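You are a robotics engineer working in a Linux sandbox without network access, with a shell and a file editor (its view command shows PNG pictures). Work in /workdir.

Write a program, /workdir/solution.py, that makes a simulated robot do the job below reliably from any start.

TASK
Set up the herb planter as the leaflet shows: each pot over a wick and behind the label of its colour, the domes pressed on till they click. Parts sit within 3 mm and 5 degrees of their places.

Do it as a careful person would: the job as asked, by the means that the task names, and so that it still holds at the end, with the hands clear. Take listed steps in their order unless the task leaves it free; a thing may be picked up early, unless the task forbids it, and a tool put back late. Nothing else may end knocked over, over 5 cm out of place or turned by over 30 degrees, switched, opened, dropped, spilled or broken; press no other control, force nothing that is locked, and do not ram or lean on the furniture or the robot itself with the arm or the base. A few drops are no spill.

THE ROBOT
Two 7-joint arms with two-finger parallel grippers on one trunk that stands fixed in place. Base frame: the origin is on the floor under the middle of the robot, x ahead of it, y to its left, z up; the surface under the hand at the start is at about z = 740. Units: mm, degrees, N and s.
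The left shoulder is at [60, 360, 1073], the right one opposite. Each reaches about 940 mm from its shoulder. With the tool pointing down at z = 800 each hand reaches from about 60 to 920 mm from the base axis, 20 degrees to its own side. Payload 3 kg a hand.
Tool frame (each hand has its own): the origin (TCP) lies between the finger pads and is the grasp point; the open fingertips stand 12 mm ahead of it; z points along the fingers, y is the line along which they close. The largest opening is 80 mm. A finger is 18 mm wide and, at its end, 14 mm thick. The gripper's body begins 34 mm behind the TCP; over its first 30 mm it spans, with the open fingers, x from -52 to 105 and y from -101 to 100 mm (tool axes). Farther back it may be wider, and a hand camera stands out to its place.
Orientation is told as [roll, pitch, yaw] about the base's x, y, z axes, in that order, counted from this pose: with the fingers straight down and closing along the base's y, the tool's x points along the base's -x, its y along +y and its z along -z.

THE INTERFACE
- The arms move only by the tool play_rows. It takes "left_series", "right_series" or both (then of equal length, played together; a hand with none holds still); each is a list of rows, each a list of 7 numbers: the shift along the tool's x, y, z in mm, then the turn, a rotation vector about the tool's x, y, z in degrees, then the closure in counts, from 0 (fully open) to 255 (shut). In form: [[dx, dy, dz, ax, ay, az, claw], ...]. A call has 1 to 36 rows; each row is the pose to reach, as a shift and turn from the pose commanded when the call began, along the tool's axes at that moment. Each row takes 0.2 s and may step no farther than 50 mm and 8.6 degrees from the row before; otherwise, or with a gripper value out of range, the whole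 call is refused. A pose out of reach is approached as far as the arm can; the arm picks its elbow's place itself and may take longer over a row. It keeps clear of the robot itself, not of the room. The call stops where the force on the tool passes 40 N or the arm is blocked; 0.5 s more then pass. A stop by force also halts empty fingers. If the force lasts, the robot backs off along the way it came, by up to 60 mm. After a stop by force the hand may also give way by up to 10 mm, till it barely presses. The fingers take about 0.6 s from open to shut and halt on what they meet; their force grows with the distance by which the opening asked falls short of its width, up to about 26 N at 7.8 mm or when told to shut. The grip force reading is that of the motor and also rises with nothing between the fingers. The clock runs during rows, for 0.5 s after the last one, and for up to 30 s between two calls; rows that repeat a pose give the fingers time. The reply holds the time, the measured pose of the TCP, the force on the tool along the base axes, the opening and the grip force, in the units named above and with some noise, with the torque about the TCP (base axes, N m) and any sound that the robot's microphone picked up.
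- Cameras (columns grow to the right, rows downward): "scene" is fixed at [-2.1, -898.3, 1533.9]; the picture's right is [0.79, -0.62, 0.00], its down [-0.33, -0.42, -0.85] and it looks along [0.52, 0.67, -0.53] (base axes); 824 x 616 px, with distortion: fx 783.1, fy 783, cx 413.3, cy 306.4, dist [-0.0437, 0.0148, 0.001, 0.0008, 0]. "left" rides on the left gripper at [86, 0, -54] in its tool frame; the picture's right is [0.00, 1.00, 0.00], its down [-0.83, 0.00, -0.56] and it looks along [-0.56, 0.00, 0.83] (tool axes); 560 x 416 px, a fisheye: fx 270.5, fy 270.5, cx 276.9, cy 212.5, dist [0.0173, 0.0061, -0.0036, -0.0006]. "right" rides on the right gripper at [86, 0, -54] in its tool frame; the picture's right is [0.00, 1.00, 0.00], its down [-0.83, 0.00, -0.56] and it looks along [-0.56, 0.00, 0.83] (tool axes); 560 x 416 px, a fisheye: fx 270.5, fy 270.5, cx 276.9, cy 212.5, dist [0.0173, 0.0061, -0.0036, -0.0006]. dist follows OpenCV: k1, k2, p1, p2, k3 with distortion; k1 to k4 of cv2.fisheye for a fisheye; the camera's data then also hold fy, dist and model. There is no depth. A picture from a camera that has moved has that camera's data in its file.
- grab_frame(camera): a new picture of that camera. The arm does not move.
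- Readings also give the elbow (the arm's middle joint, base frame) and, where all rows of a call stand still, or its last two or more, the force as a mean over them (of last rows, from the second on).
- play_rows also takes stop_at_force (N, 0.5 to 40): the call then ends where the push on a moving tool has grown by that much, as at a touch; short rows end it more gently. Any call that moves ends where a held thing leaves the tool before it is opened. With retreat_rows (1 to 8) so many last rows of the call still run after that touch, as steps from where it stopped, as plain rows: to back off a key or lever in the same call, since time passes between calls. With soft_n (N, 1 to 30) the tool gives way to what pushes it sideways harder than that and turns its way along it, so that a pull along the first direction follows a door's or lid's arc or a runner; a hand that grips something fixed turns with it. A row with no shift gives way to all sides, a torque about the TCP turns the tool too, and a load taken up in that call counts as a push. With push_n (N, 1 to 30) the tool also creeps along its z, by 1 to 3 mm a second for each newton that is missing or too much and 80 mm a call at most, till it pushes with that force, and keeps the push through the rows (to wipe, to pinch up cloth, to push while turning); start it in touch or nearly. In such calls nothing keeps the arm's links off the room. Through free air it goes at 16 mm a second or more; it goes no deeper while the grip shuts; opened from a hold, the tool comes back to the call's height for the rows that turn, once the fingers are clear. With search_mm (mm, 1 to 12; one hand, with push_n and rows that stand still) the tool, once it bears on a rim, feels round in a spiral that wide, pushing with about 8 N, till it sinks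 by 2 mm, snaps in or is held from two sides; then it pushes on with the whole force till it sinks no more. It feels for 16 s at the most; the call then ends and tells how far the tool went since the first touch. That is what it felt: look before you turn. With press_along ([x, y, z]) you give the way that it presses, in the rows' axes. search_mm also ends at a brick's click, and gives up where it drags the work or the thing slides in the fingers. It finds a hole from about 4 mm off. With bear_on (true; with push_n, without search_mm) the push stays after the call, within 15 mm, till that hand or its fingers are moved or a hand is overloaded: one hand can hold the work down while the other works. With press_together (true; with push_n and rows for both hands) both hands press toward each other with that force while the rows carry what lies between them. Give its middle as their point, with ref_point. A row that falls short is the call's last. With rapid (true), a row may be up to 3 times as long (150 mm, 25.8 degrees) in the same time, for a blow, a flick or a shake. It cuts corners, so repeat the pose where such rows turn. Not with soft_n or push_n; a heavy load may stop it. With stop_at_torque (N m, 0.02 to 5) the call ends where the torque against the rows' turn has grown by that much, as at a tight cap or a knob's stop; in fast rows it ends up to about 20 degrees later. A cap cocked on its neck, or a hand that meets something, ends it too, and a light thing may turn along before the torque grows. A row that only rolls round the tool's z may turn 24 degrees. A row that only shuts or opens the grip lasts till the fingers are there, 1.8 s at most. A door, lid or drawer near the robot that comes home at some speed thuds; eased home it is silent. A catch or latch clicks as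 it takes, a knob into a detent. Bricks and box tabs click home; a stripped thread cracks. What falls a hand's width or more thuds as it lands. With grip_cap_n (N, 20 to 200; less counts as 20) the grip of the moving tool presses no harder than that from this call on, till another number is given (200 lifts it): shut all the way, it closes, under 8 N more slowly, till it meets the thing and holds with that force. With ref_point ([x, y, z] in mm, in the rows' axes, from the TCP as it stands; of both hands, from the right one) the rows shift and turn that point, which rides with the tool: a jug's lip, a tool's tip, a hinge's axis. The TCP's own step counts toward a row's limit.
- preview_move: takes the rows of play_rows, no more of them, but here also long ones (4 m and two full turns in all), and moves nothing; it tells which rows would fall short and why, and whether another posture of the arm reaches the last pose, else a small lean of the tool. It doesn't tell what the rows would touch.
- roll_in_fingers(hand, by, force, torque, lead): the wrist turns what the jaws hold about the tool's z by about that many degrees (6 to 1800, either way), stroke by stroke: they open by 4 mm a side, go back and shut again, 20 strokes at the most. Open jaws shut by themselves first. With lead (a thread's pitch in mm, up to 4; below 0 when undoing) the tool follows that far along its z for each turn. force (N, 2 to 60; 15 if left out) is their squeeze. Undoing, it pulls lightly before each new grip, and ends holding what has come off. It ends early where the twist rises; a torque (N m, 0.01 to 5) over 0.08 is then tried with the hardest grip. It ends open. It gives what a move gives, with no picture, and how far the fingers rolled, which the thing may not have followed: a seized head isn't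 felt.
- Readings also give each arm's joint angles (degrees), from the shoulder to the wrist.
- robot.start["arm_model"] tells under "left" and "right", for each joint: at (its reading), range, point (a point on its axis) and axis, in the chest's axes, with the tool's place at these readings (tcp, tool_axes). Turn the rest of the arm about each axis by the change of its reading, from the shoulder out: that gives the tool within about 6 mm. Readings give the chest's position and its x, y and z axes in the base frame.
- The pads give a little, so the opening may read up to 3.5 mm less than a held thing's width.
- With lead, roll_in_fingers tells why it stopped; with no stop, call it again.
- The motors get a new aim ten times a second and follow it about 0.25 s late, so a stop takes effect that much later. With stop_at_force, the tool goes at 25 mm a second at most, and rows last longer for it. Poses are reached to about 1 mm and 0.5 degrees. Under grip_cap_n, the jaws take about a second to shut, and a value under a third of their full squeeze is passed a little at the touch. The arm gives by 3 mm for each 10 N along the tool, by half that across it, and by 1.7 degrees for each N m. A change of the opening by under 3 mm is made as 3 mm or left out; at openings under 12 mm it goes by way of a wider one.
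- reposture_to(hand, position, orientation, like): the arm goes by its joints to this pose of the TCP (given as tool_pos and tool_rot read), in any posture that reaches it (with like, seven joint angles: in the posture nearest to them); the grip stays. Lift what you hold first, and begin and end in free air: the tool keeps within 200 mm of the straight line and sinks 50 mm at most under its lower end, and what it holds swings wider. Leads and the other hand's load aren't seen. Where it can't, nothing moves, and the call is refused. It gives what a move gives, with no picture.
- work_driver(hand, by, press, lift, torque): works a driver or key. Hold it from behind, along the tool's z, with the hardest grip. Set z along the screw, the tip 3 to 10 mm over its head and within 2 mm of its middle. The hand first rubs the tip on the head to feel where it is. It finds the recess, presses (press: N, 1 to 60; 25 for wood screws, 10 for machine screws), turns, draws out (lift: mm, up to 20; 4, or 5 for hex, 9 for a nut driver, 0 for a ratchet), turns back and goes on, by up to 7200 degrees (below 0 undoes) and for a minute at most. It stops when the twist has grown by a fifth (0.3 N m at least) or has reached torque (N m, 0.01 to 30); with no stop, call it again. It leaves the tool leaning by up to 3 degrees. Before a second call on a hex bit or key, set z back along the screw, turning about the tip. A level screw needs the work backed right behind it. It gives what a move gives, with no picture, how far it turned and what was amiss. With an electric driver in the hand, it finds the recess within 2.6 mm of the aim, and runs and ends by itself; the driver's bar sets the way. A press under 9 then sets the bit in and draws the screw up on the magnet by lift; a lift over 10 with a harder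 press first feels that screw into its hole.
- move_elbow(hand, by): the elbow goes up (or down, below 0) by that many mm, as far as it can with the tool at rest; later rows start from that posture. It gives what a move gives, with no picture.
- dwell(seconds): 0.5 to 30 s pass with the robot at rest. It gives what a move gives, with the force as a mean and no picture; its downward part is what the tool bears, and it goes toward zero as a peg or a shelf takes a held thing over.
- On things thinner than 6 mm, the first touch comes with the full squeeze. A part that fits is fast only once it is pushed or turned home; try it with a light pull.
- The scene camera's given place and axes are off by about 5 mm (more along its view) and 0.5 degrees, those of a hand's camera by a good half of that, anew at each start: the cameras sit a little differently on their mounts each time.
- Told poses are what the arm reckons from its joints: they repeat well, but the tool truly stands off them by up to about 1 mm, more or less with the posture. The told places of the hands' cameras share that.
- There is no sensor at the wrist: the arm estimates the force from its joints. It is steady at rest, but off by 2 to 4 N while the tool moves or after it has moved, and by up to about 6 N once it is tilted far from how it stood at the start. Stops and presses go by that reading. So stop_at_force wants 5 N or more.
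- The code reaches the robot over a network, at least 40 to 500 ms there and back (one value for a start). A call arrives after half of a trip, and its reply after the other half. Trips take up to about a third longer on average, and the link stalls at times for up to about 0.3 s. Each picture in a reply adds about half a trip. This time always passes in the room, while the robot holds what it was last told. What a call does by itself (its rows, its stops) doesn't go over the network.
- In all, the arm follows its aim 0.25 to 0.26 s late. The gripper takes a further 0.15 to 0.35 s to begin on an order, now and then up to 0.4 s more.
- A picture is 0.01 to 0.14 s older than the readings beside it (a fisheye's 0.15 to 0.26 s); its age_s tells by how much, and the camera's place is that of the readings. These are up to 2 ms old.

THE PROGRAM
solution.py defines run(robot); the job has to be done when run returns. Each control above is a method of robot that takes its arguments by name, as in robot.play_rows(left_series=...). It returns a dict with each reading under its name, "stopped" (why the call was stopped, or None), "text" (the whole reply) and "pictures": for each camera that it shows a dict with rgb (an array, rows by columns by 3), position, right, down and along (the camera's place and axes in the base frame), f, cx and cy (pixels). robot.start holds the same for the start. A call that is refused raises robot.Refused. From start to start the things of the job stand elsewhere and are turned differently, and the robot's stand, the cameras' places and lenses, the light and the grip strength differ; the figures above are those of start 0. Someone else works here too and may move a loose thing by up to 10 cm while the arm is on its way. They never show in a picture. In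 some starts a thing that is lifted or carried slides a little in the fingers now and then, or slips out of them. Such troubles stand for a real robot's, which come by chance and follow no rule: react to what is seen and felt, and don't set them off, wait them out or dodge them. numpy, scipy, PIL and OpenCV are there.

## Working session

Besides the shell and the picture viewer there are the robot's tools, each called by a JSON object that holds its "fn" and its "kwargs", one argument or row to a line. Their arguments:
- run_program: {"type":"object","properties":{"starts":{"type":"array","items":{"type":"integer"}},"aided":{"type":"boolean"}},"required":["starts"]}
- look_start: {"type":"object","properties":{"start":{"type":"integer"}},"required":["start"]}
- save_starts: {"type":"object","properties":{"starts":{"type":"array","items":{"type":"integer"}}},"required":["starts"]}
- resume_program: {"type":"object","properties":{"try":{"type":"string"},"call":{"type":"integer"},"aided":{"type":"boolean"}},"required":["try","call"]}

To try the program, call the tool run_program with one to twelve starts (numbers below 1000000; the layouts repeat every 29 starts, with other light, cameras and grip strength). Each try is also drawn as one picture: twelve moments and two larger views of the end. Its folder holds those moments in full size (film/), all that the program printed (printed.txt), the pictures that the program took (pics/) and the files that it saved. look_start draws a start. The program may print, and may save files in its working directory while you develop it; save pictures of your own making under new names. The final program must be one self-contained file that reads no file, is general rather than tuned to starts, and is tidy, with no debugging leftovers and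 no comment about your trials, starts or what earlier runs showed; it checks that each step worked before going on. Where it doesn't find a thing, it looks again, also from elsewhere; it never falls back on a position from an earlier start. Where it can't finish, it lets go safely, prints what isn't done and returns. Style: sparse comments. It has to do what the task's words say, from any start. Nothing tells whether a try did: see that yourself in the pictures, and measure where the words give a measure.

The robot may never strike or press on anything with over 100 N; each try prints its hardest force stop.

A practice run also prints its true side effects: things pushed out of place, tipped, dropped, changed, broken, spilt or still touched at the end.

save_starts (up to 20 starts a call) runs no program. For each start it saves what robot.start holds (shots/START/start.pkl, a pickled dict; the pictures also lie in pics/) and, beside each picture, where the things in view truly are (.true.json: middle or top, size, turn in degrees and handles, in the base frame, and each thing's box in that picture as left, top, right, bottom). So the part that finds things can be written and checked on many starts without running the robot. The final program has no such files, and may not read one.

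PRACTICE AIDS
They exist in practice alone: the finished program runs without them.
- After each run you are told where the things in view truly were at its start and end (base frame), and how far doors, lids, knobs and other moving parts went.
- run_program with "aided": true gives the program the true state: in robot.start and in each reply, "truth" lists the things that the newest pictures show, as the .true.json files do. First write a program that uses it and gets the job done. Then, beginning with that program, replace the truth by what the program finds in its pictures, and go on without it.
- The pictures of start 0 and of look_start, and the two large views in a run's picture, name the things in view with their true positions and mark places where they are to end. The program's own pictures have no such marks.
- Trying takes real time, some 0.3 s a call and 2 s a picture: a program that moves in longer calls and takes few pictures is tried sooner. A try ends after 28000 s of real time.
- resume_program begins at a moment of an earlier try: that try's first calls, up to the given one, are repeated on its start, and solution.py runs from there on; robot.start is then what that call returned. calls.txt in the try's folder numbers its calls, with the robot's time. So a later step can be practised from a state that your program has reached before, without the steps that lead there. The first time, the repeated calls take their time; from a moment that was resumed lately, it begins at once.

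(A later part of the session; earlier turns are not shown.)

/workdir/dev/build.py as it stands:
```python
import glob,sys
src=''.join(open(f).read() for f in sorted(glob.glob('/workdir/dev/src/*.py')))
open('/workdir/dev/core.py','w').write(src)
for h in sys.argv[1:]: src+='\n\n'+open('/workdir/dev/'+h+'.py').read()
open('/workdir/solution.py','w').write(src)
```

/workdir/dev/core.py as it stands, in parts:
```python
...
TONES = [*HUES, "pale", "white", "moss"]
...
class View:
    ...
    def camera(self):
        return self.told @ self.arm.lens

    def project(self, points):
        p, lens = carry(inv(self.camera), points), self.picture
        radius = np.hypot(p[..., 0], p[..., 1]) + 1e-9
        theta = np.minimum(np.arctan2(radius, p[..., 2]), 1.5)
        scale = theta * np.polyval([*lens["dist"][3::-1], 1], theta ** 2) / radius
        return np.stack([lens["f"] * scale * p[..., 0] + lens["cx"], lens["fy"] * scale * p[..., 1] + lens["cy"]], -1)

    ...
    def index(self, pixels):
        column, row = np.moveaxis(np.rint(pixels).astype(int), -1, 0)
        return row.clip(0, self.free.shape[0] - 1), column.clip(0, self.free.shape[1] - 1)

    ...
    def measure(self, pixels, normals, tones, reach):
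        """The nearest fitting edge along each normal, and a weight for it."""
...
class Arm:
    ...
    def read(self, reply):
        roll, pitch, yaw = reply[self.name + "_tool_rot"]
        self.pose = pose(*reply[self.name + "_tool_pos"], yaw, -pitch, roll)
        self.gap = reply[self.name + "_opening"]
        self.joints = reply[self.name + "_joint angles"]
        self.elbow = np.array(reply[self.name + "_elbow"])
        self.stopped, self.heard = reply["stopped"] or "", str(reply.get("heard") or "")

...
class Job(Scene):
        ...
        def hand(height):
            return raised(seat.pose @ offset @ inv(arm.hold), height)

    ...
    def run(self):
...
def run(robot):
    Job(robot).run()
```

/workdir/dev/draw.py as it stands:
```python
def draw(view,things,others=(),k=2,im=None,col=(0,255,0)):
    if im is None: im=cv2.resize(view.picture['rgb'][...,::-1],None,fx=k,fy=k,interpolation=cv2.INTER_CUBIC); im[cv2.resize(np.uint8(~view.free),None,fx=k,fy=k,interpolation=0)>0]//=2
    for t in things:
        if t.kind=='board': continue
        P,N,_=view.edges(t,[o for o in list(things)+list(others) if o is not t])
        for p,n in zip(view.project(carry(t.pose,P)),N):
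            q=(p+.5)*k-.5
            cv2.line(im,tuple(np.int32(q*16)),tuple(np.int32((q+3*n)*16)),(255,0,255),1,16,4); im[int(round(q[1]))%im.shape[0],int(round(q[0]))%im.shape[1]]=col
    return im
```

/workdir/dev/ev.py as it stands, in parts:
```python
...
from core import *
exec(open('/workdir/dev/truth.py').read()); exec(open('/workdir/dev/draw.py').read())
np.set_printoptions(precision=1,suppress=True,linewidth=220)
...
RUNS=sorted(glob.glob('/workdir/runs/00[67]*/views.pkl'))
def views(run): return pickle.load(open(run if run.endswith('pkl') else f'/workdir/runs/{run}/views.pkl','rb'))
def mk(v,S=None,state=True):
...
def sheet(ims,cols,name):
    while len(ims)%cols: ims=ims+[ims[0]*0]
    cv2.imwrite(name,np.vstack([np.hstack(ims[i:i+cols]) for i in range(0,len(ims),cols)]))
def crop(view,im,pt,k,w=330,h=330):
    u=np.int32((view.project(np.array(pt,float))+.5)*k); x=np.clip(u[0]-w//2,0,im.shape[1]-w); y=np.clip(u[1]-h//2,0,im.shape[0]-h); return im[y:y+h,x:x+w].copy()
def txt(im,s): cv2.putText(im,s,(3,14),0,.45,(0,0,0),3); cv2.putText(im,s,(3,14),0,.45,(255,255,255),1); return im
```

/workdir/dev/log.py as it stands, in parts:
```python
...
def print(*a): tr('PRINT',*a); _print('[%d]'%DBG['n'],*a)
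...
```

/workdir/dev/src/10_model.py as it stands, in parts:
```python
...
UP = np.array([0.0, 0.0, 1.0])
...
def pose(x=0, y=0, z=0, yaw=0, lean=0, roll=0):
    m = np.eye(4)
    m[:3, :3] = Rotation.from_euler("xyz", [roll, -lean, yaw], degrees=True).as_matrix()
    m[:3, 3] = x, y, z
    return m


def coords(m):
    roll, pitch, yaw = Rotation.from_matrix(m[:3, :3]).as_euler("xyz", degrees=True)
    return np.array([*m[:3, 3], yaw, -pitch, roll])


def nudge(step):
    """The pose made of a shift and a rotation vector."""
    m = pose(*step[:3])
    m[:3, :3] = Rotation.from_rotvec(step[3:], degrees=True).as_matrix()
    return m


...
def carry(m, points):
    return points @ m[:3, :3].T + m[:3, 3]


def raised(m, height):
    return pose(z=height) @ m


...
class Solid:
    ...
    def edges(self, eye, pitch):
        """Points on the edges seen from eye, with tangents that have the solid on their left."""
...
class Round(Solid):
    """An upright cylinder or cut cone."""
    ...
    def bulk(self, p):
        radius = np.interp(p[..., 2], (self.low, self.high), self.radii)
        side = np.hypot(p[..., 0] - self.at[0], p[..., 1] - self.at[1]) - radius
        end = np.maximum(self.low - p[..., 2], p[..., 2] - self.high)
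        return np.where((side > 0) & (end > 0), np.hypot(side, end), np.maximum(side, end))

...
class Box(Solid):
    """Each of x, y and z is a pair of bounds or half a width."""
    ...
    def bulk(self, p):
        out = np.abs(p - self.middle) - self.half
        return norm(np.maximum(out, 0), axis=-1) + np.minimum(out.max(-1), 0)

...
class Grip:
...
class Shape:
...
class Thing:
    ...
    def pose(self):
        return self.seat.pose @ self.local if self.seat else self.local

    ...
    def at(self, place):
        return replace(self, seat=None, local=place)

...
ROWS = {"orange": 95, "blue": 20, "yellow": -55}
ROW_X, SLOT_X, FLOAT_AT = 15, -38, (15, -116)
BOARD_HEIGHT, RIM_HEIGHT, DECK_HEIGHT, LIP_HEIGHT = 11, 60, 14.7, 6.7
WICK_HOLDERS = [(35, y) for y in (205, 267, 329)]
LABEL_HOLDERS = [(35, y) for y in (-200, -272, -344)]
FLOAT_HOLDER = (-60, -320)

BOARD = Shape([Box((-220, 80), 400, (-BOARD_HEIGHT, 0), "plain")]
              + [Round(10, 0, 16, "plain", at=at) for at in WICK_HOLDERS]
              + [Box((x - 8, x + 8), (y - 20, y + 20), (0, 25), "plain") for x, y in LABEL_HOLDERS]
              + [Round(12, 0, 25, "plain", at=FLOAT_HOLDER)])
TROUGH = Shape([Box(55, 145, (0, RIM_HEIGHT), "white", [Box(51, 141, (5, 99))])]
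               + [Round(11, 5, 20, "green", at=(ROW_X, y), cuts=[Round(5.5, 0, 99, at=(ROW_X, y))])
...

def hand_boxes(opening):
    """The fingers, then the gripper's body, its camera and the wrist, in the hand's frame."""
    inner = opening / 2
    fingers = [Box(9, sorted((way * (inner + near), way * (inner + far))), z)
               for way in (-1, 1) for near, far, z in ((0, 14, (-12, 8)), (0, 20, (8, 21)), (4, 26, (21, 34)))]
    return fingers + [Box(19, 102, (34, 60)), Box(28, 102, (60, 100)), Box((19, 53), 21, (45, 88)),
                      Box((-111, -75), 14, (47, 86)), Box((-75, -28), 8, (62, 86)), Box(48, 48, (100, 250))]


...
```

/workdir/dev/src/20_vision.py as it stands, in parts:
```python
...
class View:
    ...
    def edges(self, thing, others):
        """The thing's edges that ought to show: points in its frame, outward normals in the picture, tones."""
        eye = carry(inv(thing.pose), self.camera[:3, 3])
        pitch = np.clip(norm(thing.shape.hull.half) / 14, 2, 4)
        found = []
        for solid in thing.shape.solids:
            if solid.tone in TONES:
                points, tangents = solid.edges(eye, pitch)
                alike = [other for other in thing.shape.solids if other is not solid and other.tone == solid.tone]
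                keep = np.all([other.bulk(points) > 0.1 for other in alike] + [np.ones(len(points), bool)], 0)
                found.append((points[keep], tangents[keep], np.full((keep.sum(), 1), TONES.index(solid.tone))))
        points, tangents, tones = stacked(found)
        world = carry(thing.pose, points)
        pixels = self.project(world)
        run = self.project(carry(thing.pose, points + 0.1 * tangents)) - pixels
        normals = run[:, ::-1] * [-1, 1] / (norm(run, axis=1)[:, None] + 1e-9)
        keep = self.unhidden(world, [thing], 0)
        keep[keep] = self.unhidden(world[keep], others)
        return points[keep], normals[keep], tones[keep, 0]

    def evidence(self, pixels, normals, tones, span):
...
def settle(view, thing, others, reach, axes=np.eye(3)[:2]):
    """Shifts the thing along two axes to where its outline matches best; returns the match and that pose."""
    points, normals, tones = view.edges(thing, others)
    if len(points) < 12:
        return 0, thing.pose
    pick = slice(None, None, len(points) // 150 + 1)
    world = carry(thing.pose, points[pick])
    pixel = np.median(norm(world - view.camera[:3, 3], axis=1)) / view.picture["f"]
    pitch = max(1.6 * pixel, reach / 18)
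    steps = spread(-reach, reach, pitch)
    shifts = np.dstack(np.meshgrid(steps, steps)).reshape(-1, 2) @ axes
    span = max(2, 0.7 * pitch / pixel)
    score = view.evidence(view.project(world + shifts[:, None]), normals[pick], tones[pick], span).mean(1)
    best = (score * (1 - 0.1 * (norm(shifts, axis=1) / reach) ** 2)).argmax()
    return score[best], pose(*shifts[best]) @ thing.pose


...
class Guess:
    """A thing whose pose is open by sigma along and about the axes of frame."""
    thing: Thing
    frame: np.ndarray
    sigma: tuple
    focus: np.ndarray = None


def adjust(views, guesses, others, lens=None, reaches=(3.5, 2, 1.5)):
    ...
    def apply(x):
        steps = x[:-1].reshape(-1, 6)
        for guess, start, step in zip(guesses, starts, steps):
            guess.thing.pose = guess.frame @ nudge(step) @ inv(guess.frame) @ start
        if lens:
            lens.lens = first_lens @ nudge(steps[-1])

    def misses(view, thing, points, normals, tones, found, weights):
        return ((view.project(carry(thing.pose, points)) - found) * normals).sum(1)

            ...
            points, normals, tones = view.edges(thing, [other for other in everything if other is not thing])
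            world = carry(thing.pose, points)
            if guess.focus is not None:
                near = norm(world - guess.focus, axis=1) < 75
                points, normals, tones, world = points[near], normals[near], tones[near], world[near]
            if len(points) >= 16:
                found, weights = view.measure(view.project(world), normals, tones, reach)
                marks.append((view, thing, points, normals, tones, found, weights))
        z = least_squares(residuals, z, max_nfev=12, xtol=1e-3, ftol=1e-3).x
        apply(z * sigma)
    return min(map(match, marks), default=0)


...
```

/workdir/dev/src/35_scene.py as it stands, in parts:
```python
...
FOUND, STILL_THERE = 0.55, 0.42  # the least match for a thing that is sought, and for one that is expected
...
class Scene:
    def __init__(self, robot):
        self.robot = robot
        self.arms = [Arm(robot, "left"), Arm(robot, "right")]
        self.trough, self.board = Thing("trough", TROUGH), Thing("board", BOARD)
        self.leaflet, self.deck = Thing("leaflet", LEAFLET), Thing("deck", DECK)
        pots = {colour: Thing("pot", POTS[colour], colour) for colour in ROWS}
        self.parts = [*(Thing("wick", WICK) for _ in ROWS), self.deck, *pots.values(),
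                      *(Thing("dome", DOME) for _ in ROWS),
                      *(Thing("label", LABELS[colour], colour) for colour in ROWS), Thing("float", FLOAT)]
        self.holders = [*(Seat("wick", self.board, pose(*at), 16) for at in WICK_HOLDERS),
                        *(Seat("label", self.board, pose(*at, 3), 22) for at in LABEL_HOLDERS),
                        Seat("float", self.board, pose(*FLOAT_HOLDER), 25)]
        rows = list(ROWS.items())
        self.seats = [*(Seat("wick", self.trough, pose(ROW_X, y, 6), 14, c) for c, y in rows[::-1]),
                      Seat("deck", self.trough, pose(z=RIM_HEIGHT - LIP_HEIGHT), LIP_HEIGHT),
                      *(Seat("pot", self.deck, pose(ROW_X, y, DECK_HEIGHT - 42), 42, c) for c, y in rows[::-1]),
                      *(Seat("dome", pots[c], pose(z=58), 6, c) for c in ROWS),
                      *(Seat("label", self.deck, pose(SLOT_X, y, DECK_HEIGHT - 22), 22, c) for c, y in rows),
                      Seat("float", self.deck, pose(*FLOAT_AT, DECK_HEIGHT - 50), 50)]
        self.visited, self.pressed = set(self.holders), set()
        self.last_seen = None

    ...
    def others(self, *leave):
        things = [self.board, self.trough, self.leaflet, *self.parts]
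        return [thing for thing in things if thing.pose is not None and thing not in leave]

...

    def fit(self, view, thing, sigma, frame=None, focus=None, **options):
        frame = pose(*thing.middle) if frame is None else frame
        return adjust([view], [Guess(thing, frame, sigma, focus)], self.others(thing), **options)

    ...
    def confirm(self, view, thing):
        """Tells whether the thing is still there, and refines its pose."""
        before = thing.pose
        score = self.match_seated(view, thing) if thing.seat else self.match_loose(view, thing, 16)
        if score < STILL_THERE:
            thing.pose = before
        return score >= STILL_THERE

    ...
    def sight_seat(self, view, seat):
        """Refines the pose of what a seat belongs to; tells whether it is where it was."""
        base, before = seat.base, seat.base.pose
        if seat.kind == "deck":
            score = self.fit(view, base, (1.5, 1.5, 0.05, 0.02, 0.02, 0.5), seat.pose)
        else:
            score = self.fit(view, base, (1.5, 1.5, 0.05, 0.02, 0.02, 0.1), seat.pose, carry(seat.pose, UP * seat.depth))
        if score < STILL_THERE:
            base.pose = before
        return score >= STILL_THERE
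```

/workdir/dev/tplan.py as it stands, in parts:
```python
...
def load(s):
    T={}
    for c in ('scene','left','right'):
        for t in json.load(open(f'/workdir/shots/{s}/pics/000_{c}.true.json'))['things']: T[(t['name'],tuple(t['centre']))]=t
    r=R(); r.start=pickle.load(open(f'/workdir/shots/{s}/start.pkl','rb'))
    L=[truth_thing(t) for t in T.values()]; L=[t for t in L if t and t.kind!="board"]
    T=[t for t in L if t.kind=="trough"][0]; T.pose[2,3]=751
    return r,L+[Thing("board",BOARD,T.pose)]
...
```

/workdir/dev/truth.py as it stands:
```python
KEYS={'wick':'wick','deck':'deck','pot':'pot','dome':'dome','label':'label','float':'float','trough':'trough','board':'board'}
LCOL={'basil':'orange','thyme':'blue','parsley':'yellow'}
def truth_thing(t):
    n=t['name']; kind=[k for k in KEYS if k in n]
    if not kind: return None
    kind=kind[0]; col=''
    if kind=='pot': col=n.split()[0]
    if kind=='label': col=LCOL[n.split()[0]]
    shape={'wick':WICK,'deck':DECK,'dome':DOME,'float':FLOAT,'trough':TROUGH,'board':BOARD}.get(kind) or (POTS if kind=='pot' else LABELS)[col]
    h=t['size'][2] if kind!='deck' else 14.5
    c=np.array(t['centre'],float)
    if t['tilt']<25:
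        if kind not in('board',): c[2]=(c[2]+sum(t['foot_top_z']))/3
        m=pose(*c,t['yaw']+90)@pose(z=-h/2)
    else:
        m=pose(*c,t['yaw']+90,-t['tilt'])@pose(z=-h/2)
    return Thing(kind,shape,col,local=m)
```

```bash
cd /workdir/dev && cat > ba.py <<'EOF'
from ev import *
import scipy.sparse as sp, scipy.sparse.linalg as spl, collections
np.set_printoptions(precision=2)
NAMES={};SIG=[]
def P(name,sig):
    if name not in NAMES: NAMES[name]=len(SIG); SIG.extend(sig)
    return NAMES[name]+np.arange(len(sig))
def shape_jac(t,pts):
    """list of (param index, displacement Nx3)"""
    out=[]
    for si,s in enumerate(t.shape.solids):
        for ci,q in enumerate([s,*s.cuts]):
            if s.tone not in TONES: continue
            on=(np.abs(q.bulk(pts))<.02)&(s.bulk(pts)<.02)
            nm=f'{t.kind}.{si if t.kind!="trough" else min(si,1)}'+('' if not ci else f'.cut{ci if t.kind!="deck" else (1,1,1,2,3,3,3)[ci-1]}')
            if isinstance(q,Round):
                I=P(nm+' r0 r1 z0 z1',[1]*4); d=pts-q.at; rho=np.hypot(d[:,0],d[:,1]); u=d*[1,1,0]/(rho[:,None]+1e-9); f=(pts[:,2]-q.low)/(q.high-q.low)
                if ci: f=f*0
                side=on&(np.abs(rho-np.interp(pts[:,2],(q.low,q.high),q.radii))<.02)
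                out+=[(I[0],u*(side*(1-f))[:,None]),(I[1],u*(side*f)[:,None]),(I[2],UP*(on&(np.abs(pts[:,2]-q.low)<.02))[:,None]),(I[3],UP*(on&(np.abs(pts[:,2]-q.high)<.02))[:,None])]
                if t.kind in('deck','trough'):
                    I=P(nm+' x y',[1,1]); out+=[(I[k],np.eye(3)[k]*on[:,None]) for k in(0,1)]
            else:
                I=P(nm+' x0 x1 y0 y1 z0 z1',[1]*6)
                for a in range(3):
                    for b in range(2): out.append((I[2*a+b],np.eye(3)[a]*(on&(np.abs(pts[:,a]-q.bounds[a,b])<.02))[:,None]))
    return out
def skew(J,r): return np.cross(r,J)*np.pi/180
def gather(run,x):
    rows=[];V=views(run); rn=run[14:-10]
    for i,v in enumerate(V):
        v=dict(v); v['lens']=V[4 if v['arm']=='left' else 9]['lens']; v['balance']=V[4 if v['arm']=='left' else 9]['balance']
        S,view=mk(v); arm=view.arm
        IL=P(f'lens {rn} {v["arm"]}',[3,3,3,.4,.4,.4]); IV=P(f'view {rn} {i}',[.5,.5,.5,.06,.06,.06]); IB=P(f'bias {rn} {v["arm"]}',[.3]); IF=P(f'f {rn} {v["arm"]}',[.001])
        g=lambda I: x[I] if x is not None and I[-1]<len(x) else np.zeros(len(I))
        lens0=arm.lens; LENS0[rn,v['arm']]=lens0; arm.lens=lens0@nudge(g(IL)); view.told=pose(*view.hand[:3,3])@nudge(g(IV))@pose(*-view.hand[:3,3])@view.told
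        things=[]
        for t,raw in [(truth_thing(r),r) for r in v['truth']]:
            if not t or t.kind=='board': continue
            z=t.pose[2,3]-751; Z={'trough':[0],'deck':[0,53.3],'wick':[0,6],'pot':[0,26],'dome':[0,84],'label':[3,46],'float':[0,18]}[t.kind]; z0=min(Z,key=lambda a:abs(a-z))
            still=abs(z-z0)<1.5 and raw['tilt']<2 and not(arm.load and t.kind==arm.load.kind and norm(t.middle-arm.load.middle)<15)
            if still:
                IT=P(f'thing {rn} {t} {raw["centre"]} {raw["yaw"]}',[.3,.3,.03 if z0<10 else .3,.01,.01,.3]); t.pose[2,3]=751+z0; t.pose=t.pose@nudge(g(IT))
            things.append((t,IT if still else None))
        obst=[t for t,_ in things]+[Thing('board',BOARD,local=pose(*V[10]['state'][0][2][:2,3],751))]
        for t,IT in things:
            if IT is None or norm(t.middle-view.camera[:3,3])>330: continue
            pts,nrm,tones=view.edges(t,[o for o in obst if o is not t])
            if len(pts)<16: continue
            SJ=shape_jac(t,pts); d=sum(D*g(np.array([k])) for k,D in SJ)
            W=carry(t.pose,pts+d); px=view.project(W); c=np.array([view.picture['cx'],view.picture['cy']]); rad=((px-c)*nrm).sum(1)
            px=px+(px-c)*g(IF)+nrm*g(IB)
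            found,w=view.measure(px,nrm,tones,REACH); e=((px-found)*nrm).sum(1)
            J=np.stack([((view.project(W+.01*a)-view.project(W))*nrm).sum(1)*100 for a in np.eye(3)],1)
            Jc=J@view.camera[:3,:3]; Jt=J@t.pose[:3,:3]
            cols=[*IL,*IV,*IT,IB[0],IF[0]]+[k for k,D in SJ]
            A=np.hstack([-Jc,-skew(Jc,carry(inv(view.camera),W)),-J,-skew(J,W-view.hand[:3,3]),Jt,skew(Jt,pts),np.ones((len(e),1)),rad[:,None]]+[(Jt*D).sum(1)[:,None] for k,D in SJ])
            rows.append((np.array(cols),A,e,w))
    return rows
x=None;LENS0={}
for REACH in (6,4,2.5,2):
    rows=[r for run in RUNS for r in gather(run,x)]
    sig=np.array(SIG,float); x=np.zeros(len(sig)) if x is None else np.r_[x,np.zeros(len(sig)-len(x))]
    dx=x*0
    for it in range(4):
        I=[];Jj=[];H=[];b=-x/sig**2
        for cols,A,e,w in rows:
            r=e+A@dx[cols]; k=.25*w/(.4**2*(1 if REACH<3 else 4)+r**2); h=A.T@(A*k[:,None]); np.add.at(b,cols,-A.T@(k*e))
            I.append(np.repeat(cols,len(cols))); Jj.append(np.tile(cols,len(cols))); H.append(h.ravel())
        M=sp.coo_matrix((np.concatenate(H),(np.concatenate(I),np.concatenate(Jj))),shape=(len(x),)*2).tocsc()+sp.diags(1/sig**2)
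        dx=spl.spsolve(M.tocsc(),b)
    x=x+dx; print(REACH,'median |e|',np.median(np.abs(np.concatenate([r[2] for r in rows]))),flush=True)
for n,k in sorted(NAMES.items()):
    if n.split()[0] not in('lens','view','thing','bias','f'): print(n,x[k:k+len(n.split())-1])
for n,k in NAMES.items():
    if n.startswith('lens'): print(n,x[k:k+6],'bias',x[NAMES['bias'+n[4:]]].round(2),'f',x[NAMES['f'+n[4:]]].round(4))
vs=np.array([x[k:k+6] for n,k in NAMES.items() if n.startswith('view')]); print('view mean',vs.mean(0),'sd',vs.std(0))
pickle.dump((NAMES,x,LENS0),open('/tmp/ba.pkl','wb'))
EOF
time python3 ba.py
```

```text
6 median |e| 1.1638462443094784
4 median |e| 0.3447006970530292
2.5 median |e| 0.30110929619687554
2 median |e| 0.2523461161133324
deck.0 x0 x1 y0 y1 z0 z1 [ 0.13 -0.37  0.19 -0.23  1.23  0.74]
deck.0.cut1 r0 r1 z0 z1 [0.35 0.   0.   0.  ]
deck.0.cut1 x y [-0.07  0.03]
deck.0.cut2 r0 r1 z0 z1 [0.22 0.   0.   0.  ]
deck.0.cut2 x y [-0.02 -0.01]
deck.0.cut3 x0 x1 y0 y1 z0 z1 [-0.16  0.15 -0.1   0.23  0.    0.  ]
dome.0 r0 r1 z0 z1 [ 0.29  1.46  1.14 -2.4 ]
dome.0.cut1 r0 r1 z0 z1 [-0.4  0.   0.   0. ]
dome.3 r0 r1 z0 z1 [ 0.25  0.21  1.29 -0.69]
float.0 r0 r1 z0 z1 [0.09 0.15 3.05 0.  ]
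float.1 r0 r1 z0 z1 [-0.26 -0.19  0.77  0.81]
float.2 r0 r1 z0 z1 [ 0.14 -0.1   0.2  -0.67]
label.0 x0 x1 y0 y1 z0 z1 [-0.07 -0.44  0.21 -0.28  0.94  0.64]
label.1 x0 x1 y0 y1 z0 z1 [ 0.34 -0.57  0.33 -0.77  0.    0.  ]
pot.0 r0 r1 z0 z1 [0.79 1.12 0.56 0.  ]
pot.1 r0 r1 z0 z1 [-0.15 -0.06  0.69  0.82]
pot.2 r0 r1 z0 z1 [ 0.5  -0.93  0.    0.91]
pot.2.cut1 r0 r1 z0 z1 [0.18 0.   0.   0.  ]
trough.0 x0 x1 y0 y1 z0 z1 [ 0.12 -0.53  0.21 -0.37  4.15  0.24]
trough.0.cut1 x0 x1 y0 y1 z0 z1 [ 0.78 -0.96  0.64 -0.53  0.5   0.  ]
trough.1 r0 r1 z0 z1 [-0.66 -0.16  0.5   2.51]
trough.1 x y [-0.05 -0.2 ]
trough.1.cut1 r0 r1 z0 z1 [0.16 0.   0.   0.  ]
trough.1.cut1 x y [-1.43  0.34]
wick.0 r0 r1 z0 z1 [ 0.04 -0.05  0.   -0.47]
lens 006_start5 left [-1.99  0.64 -0.84 -0.01  0.49 -0.33] bias 0.08 f 0.0001
lens 006_start5 right [ 1.83  1.77  0.25  0.23 -0.47  0.27] bias 0.05 f -0.0009
lens 007_start0 left [-0.13  0.72  0.91  0.18  0.09 -0.12] bias -0.0 f -0.0002
lens 007_start0 right [-0.65  0.23  0.4  -0.08  0.08 -0.23] bias 0.06 f -0.0003
lens 007_start10 left [-1.02 -0.28 -0.09 -0.23  0.13  0.01] bias 0.11 f -0.0006
lens 007_start10 right [-1.47 -0.8   0.09  0.11  0.07 -0.09] bias 0.06 f -0.0005
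lens 007_start11 left [-0.98 -0.26  0.47 -0.19  0.13  0.09] bias 0.03 f 0.0013
lens 007_start11 right [ 1.07  1.16 -1.38  0.11 -0.36  0.38] bias 0.06 f -0.001
lens 007_start2 left [-0.63 -0.74 -2.04 -0.26  0.26 -0.32] bias 0.1 f -0.0005
lens 007_start2 right [ 1.39  1.04 -0.65  0.13 -0.16  0.05] bias 0.03 f -0.0009
lens 007_start21 left [-0.21  0.14 -0.87  0.03  0.13 -0.07] bias 0.01 f 0.0001
lens 007_start21 right [ 0.35  0.44 -1.39 -0.1  -0.21  0.36] bias 0.04 f -0.0002
lens 007_start25 left [-0.38  0.33  0.08 -0.17  0.05 -0.16] bias 0.12 f -0.0001
lens 007_start25 right [ 0.2   0.76 -0.21  0.06 -0.19  0.11] bias 0.06 f -0.0015
lens 007_start6 left [ 0.22  0.87 -0.41 -0.02  0.08  0.01] bias 0.08 f 0.0003
lens 007_start6 right [ 1.37  1.64 -0.74  0.   -0.49  0.55] bias 0.02 f -0.0008
lens 007_start9 left [ 0.81  1.07 -0.3   0.04  0.12  0.07] bias 0.01 f 0.0011
lens 007_start9 right [ 0.54 -1.31  1.05 -0.21  0.   -0.18] bias 0.08 f -0.0013
view mean [ 0.   -0.   -0.01 -0.    0.   -0.  ] sd [0.27 0.25 0.27 0.02 0.02 0.03]
real	5m2.180s
user	5m0.834s
sys	0m6.041s
```

```bash
cd /workdir/dev && python3 - <<'EOF'
from ev import *
import collections
NAMES,x,L0=pickle.load(open('/tmp/ba.pkl','rb'))
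V=views('007_start9'); ims=[]
def lensed(v,run):
    v=dict(v); k=NAMES[f'lens {run} {v["arm"]}']; v['lens']=L0[run,v['arm']]@nudge(x[k:k+6]); return v
def flat(view,m,ys,zs,name):
    g=np.stack(np.meshgrid(ys,zs),-1); P=carry(m,np.concatenate([g[...,:1]*0,g],-1))
    im=cv2.remap(view.picture['rgb'][...,::-1].copy(),np.float32(view.project(P)),None,cv2.INTER_CUBIC); im=np.uint8(np.clip(im*1.5,0,255))
    for j,y in enumerate(ys):
        for i,z in enumerate(zs):
            if abs(y/2-round(y/2))<.01 and abs(z/2-round(z/2))<.01: im[i,j]=(0,255,0) if abs(z%10)<.1 or abs(y)<.1 else (255,255,255)
    ims.append(txt(im,name))
ys=np.arange(-20,20,.1); zs=np.arange(32,-8,-.1)
for run in ('007_start9','007_start0'):
  V=views(run)
  for k,tag in ((12,'inspect_load<pick'),(1,'inspect_load<pick'),(13,'inspect_load<pick')):
    v=[v for v in V if v['load']==k and v['tag']==tag][-1]; S,view=mk(lensed(v,run)); p=S.parts[k]; m=p.pose.copy()
    if p.shape.spins: m[:3,:3]=pose(yaw=coords(view.hand)[3])[:3,:3]
    else: m=m@pose(-2)
    flat(view,m,ys,zs,str(p))
  v=[v for v in V if v['tag']=='inspect_load<put'][0]; S,view=mk(lensed(v,run))
  flat(view,S.trough.pose@pose(15,20,22,lean=90),ys,np.arange(20,-20,-.1),'socket z22')
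sheet(ims,4,'/tmp/a.png')
d=collections.defaultdict(list)
for n,k in NAMES.items():
    if n.startswith('thing'):
        w=n.split('[')[0].split()[-1]; z=float(n.split('[')[1].split(']')[0].split(',')[2]); d[w,z].append(x[k+2])
print({k:(len(a),round(np.mean(a),2)) for k,a in sorted(d.items())})
EOF
```

```text
{('deck', 758.0): (10, np.float64(0.0)), ('deck', 811.0): (25, np.float64(-0.13)), ('dome', 780.0): (29, np.float64(-0.0)), ('dome', 865.0): (62, np.float64(0.13)), ('float', 792.0): (8, np.float64(0.0)), ('float', 810.0): (8, np.float64(-0.0)), ('label', 777.0): (27, np.float64(-0.0)), ('label', 820.0): (46, np.float64(0.12)), ('pot', 794.0): (31, np.float64(0.0)), ('pot', 820.0): (88, np.float64(0.0)), ('trough', 781.0): (23, np.float64(0.0)), ('wick', 778.0): (28, np.float64(0.0)), ('wick', 784.0): (71, np.float64(-0.0)), ('wick', 785.0): (8, np.float64(-0.0))}
```

View /tmp/a.png

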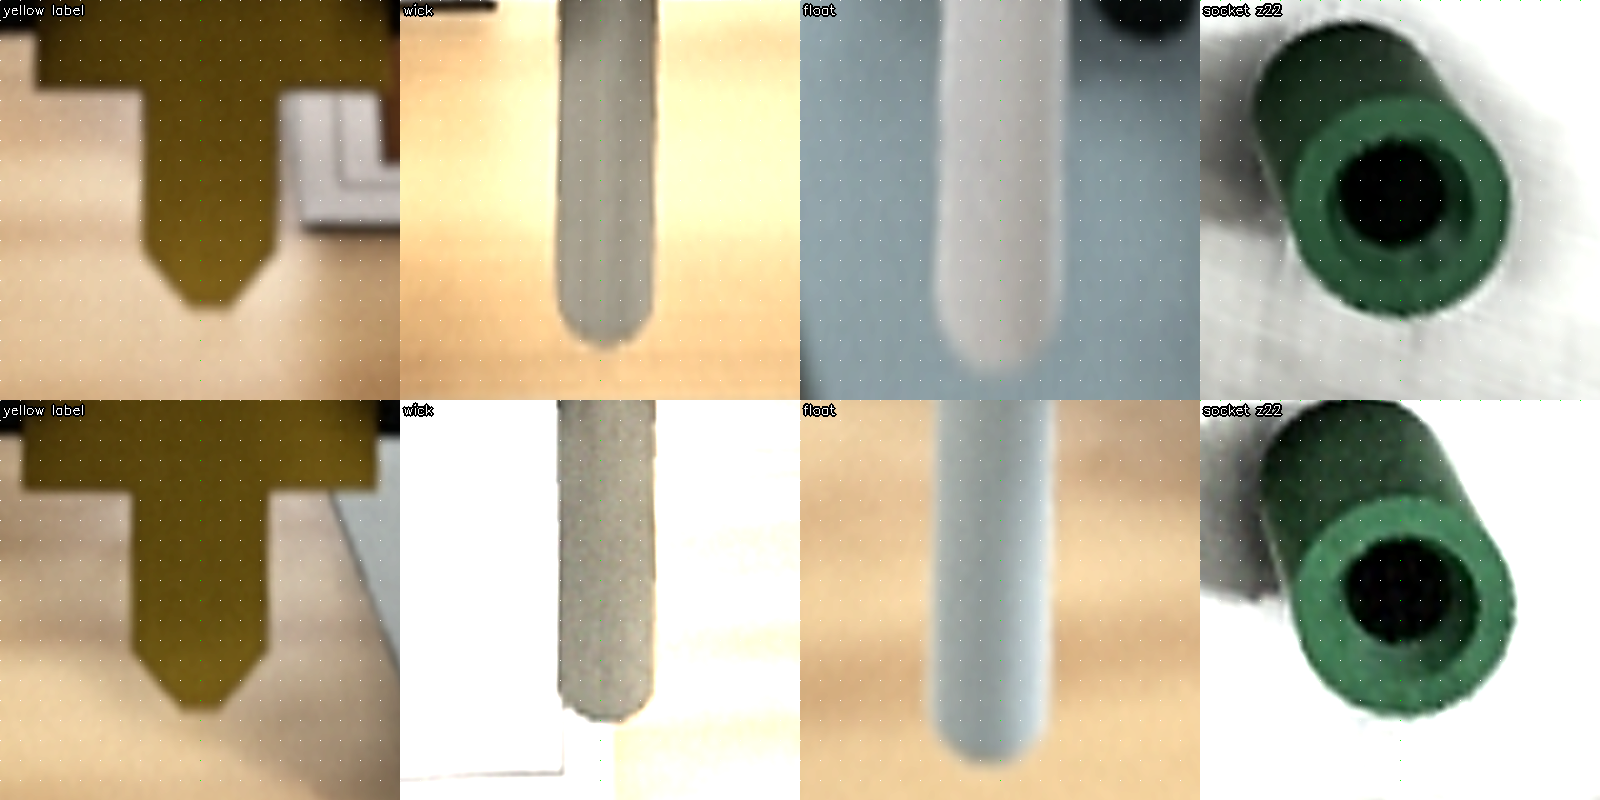

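```bash
cd /workdir && python3 - <<'EOF'
p='dev/src/10_model.py'; s=open(p).read()
old=s[s.index("TROUGH = Shape("):s.index("def hand_boxes")]
new='''TROUGH = Shape([Box(54.7, 144.7, (3.5, RIM_HEIGHT - 0.4), "white", [Box(50.2, 140.4, (5, 99))])]
               + [Round(10.7, 5, 21.8, "green", at=(ROW_X, y)) for y in ROWS.values()])
LEAFLET = Shape([Box((0, 0.2), 210, (0, 297), "white"), Box((-0.2, 0), (-190, -3), (12, 83), "oak"),
                 Box((1, 170), 210, (0, 297), "glass")])
DECK_CUTS = ([Round(26.3, -20, 99, at=(ROW_X, y)) for y in ROWS.values()] + [Round(6.5, -20, 99, at=FLOAT_AT)]
             + [Box((SLOT_X - 2.3, SLOT_X + 2.3), (y - 7.6, y + 7.6), (-20, 99)) for y in ROWS.values()])
DECK = Shape([Box(54.8, 144.8, (LIP_HEIGHT + 0.3, DECK_HEIGHT), "oak", DECK_CUTS),
              Box(50, 140, (0, LIP_HEIGHT), "plain", DECK_CUTS)],
             [Grip((ROW_X, -17.5, 18), 22, 34)])
WICK = Shape([Round(5, 1.2, 53.8, "white"), Round(3, 0, 55, "glass")],
             [Grip((0, 0, 47), 10, 30)], lying=90, spins=True)
POTS = {colour: Shape([Round(19.8, 0, 42, colour, top=25), Round(28.9, 42, 58, colour),
                       Round(23.8, 58, 64, colour, top=22.5, cuts=[Round(20.2, 63, 99)]), Round(16, 64, 86, "plain")],
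                      [Grip((0, 0, 59), 57, 72)], lying=77, spins=True) for colour in ROWS}
DOME = Shape([Round(28, 0, 3, "moss", cuts=[Round(23.7, -9, 99)]), Round(27, 3, 30, "glass"),
              Round(27, 30, 44, "glass", top=14), Round(6.7, 44.5, 57.7, "green")],
             [Grip((0, 0, 59), 13, 36)], lying=90, spins=True)
LABELS = {colour: Shape([Box(1.8, 17.8, (22, 46), colour), Box(1.8, 6.7, (6, 22), colour), Box(1.8, 2.2, (0, 6), colour)],
                        [Grip((0, 0, 41), 35.5, 50)], lying=90) for colour in ROWS}
FLOAT = Shape([Round(6.1, 2, 50, "pale"), Round(10.8, 50, 64, "green"), Round(3.3, 64, 80.6, "red"),
               Round(3, 0, 82, "glass")],
              [Grip((0, 0, 60), 21, 38), Grip((0, 0, 37), 11.5, 26), Grip((0, 0, 20), 11.5, 26)], lying=84, spins=True)


'''
s=s.replace(old,new).replace("= 11, 60, 14.7, 6.7","= 11, 60, 14.8, 6.9")
open(p,'w').write(s)
p='dev/src/35_scene.py'; s=open(p).read()
s=s.replace('pose(ROW_X, y, 6), 14, c)','pose(ROW_X, y, 6), 16, c)'); open(p,'w').write(s)
p='dev/ba.py'; s=open(p).read()
s=s.replace("if ci: f=f*0","if ci or q.radii[0]==q.radii[1]: f=f*0").replace("'deck':[0,53.3]","'deck':[0,53.1]").replace("for REACH in (6,4,2.5,2):","for REACH in (6,3,2):")
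open(p,'w').write(s)
EOF
python3 dev/build.py; cd dev; time python3 ba.py | grep -v ^lens
```

```text
6 median |e| 1.0605846625986106
3 median |e| 0.3134483545827969
2 median |e| 0.2771241017308841
deck.0 x0 x1 y0 y1 z0 z1 [-0.09 -0.21  0.01 -0.03  0.8   0.69]
deck.0.cut1 r0 r1 z0 z1 [0.04 0.   0.   0.  ]
deck.0.cut1 x y [-0.09  0.04]
deck.0.cut2 r0 r1 z0 z1 [0.02 0.   0.   0.  ]
deck.0.cut2 x y [-0.05  0.01]
deck.0.cut3 x0 x1 y0 y1 z0 z1 [-0.03 -0.02 -0.    0.13  0.    0.  ]
dome.0 r0 r1 z0 z1 [ 0.24  0.    1.68 -1.15]
dome.0.cut1 r0 r1 z0 z1 [-0.3  0.   0.   0. ]
dome.3 r0 r1 z0 z1 [0.06 0.   0.76 0.33]
float.0 r0 r1 z0 z1 [0.02 0.   1.06 0.  ]
float.1 r0 r1 z0 z1 [-0.03  0.    0.76  0.83]
float.2 r0 r1 z0 z1 [0.03 0.   0.03 0.44]
label.0 x0 x1 y0 y1 z0 z1 [-0.28 -0.25  0.01 -0.07  0.92  0.59]
label.1 x0 x1 y0 y1 z0 z1 [ 0.05 -0.43  0.06 -0.18  0.    0.  ]
label.2 x0 x1 y0 y1 z0 z1 [0. 0. 0. 0. 0. 0.]
pot.0 r0 r1 z0 z1 [-0.    0.18  0.56  0.  ]
pot.1 r0 r1 z0 z1 [-0.01  0.    0.75  0.89]
pot.2 r0 r1 z0 z1 [ 0.56 -0.23  0.    0.9 ]
pot.2.cut1 r0 r1 z0 z1 [-0.02  0.    0.    0.  ]
trough.0 x0 x1 y0 y1 z0 z1 [-0.19 -0.19 -0.08 -0.07  0.64  0.58]
trough.0.cut1 x0 x1 y0 y1 z0 z1 [-0.01 -0.12  0.05 -0.03  0.68  0.  ]
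trough.1 r0 r1 z0 z1 [-0.14  0.    0.68  1.24]
trough.1 x y [-0.07 -0.19]
wick.0 r0 r1 z0 z1 [-0.02  0.    0.    0.66]
view mean [-0. -0. -0. -0.  0. -0.] sd [0.26 0.24 0.26 0.02 0.02 0.03]
real	3m48.002s
user	3m47.580s
sys	0m3.964s
```

```bash
cd /workdir && python3 - <<'EOF'
p='dev/src/10_model.py'; s=open(p).read()
s=s.replace('Round(28, 0, 3, "moss", cuts=[Round(23.7, -9, 99)]), Round(27, 3, 30, "glass")','Round(28.2, 0.5, 1.7, "moss", cuts=[Round(23.4, -9, 99)]), Round(27, 0, 30, "glass")')
s=s.replace("Round(10.7, 5, 21.8,","Round(10.6, 5, 22.2,").replace("Grip((0, 0, 60), 21, 38)","Grip((0, 0, 66.5), 21, 38)")
old=s[s.index("BOARD = Shape("):s.index("TROUGH = Shape(")]
new='''BOARD = Shape([Box((-220, 80), 400, (-BOARD_HEIGHT, 0), "plain")]
              + [Round(10, 0, 16, "moss", at=at) for at in WICK_HOLDERS]
              + [Box((x - 8, x + 8), (y - 20, y + 20), (0, 25), "moss") for x, y in LABEL_HOLDERS]
              + [Round(12, 0, 25, "moss", at=FLOAT_HOLDER)])
'''
s=s.replace(old,new)
open(p,'w').write(s)

p='dev/src/20_vision.py'; s=open(p).read()
s=s.replace('''        """The thing's edges that ought to show: points in its frame, outward normals in the picture, tones."""''','''        """The edges that ought to show: points in the thing's frame, outward normals in the picture, tones, axes."""''')
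s=s.replace("        return points[keep], normals[keep], tones[keep, 0]\n","        return points[keep], normals[keep], tones[keep, 0], np.abs(tangents[keep]).argmax(1)\n")
s=s.replace("    points, normals, tones = view.edges(thing, others)\n","    points, normals, tones, _ = view.edges(thing, others)\n")
old=s[s.index("    def misses(view"):s.index("        z = least_squares")]
new='''    def misses(view, thing, points, normals, found, *_):
        return ((view.project(carry(thing.pose, points)) - found) * normals).sum(1)

    def residuals(z):
        apply(z * sigma)
        errors = [(misses(*mark) + z[-1] * sigma[-1], mark[-2]) for mark in marks]
        return np.concatenate([z] + [np.sign(e) * np.sqrt(w * np.log1p((e / 0.4) ** 2)) for e, w in errors])

    def match(mark):
        """Edges of each tone and direction count alike, however many they are."""
        weights, groups = mark[-2:]
        each = np.minimum(2 * weights, 1) * np.exp(-0.5 * (misses(*mark) / 0.9) ** 2)
        return np.average(each, weights=1 / np.maximum(np.bincount(groups)[groups], 12))

    z, everything = np.zeros(len(sigma)), others + [guess.thing for guess in guesses]
    for reach in reaches:
        marks = []
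        for view, guess in product(views, guesses):
            thing = guess.thing
            edges = view.edges(thing, [other for other in everything if other is not thing])
            near = norm(carry(inv(guess.frame) @ thing.pose, edges[0])[:, :2], axis=1) < guess.within
            points, normals, tones, axes = (column[near] for column in edges)
            if len(points) >= 16:
                found, weights = view.measure(view.project(carry(thing.pose, points)), normals, tones, reach)
                marks.append((view, thing, points, normals, found, weights, 3 * tones + axes))
'''
s=s.replace(old,new)
s=s.replace("    focus: np.ndarray = None\n","    within: float = np.inf  # only edges so near to the frame's z axis count\n")
open(p,'w').write(s)

p='dev/src/35_scene.py'; s=open(p).read()
s=s.replace("frame=None, focus=None, **options","frame=None, within=np.inf, **options").replace("sigma, focus)]","sigma, within)]")
old=s[s.index('        if seat.kind == "deck":\n'):s.index("        if score < STILL_THERE:\n            base.pose")]
new='''        turn, within = (0.5, np.inf) if seat.kind == "deck" else (0.05, 65)
        score = self.fit(view, base, (1.5, 1.5, 0.02, 0.01, 0.01, turn), seat.pose, within, reaches=(5, 3, 2))
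'''
s=s.replace(old,new)
open(p,'w').write(s)
p='dev/draw.py'; s=open(p).read(); s=s.replace("        if t.kind=='board': continue\n","").replace("P,N,_=","P,N,*_="); open(p,'w').write(s)
p='dev/ba.py'; s=open(p).read(); s=s.replace("pts,nrm,tones=view","pts,nrm,tones,_=view"); open(p,'w').write(s)
EOF
python3 dev/build.py; cd dev; python3 - <<'EOF'
from ev import *
NAMES,x,L0=pickle.load(open('/tmp/ba.pkl','rb'))
def lensed(v,run):
    v=dict(v); k=NAMES[f'lens {run} {v["arm"]}']; v['lens']=L0[run,v['arm']]@nudge(x[k:k+6]); return v
ims=[]
for run in('007_start10','007_start9'):
  V=views(run)
  for k,tag,j,h in ((0,'inspect_load<pick',0,None),(12,'inspect_load<pick',0,None),(13,'inspect_load<put',0 if run[-1]=='0' else -1,None),(13,'inspect_load<put',1,None)):
    v=[v for v in V if v['load']==k and v['tag']==tag][j]; S,view=mk(lensed(v,run)); S.board.pose=raised(S.board.pose,.7)
    if k==13 and run[-1]=='9': v=[v for v in V if v['part']==7 and v['tag']=='pick<pick'][j]; S,view=mk(lensed(v,run))
    seat=min([s for s in S.holders if s.kind==S.parts[k].kind],key=lambda s:norm((s.pose-view.hand)[:2,3]))
    im=draw(view,[S.board],S.others(S.board),k=4); ims.append(crop(view,im,carry(seat.pose,UP*15),4,380,380))
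sheet(ims,4,'/tmp/a.png')
EOF
```

```text
(no output)
```

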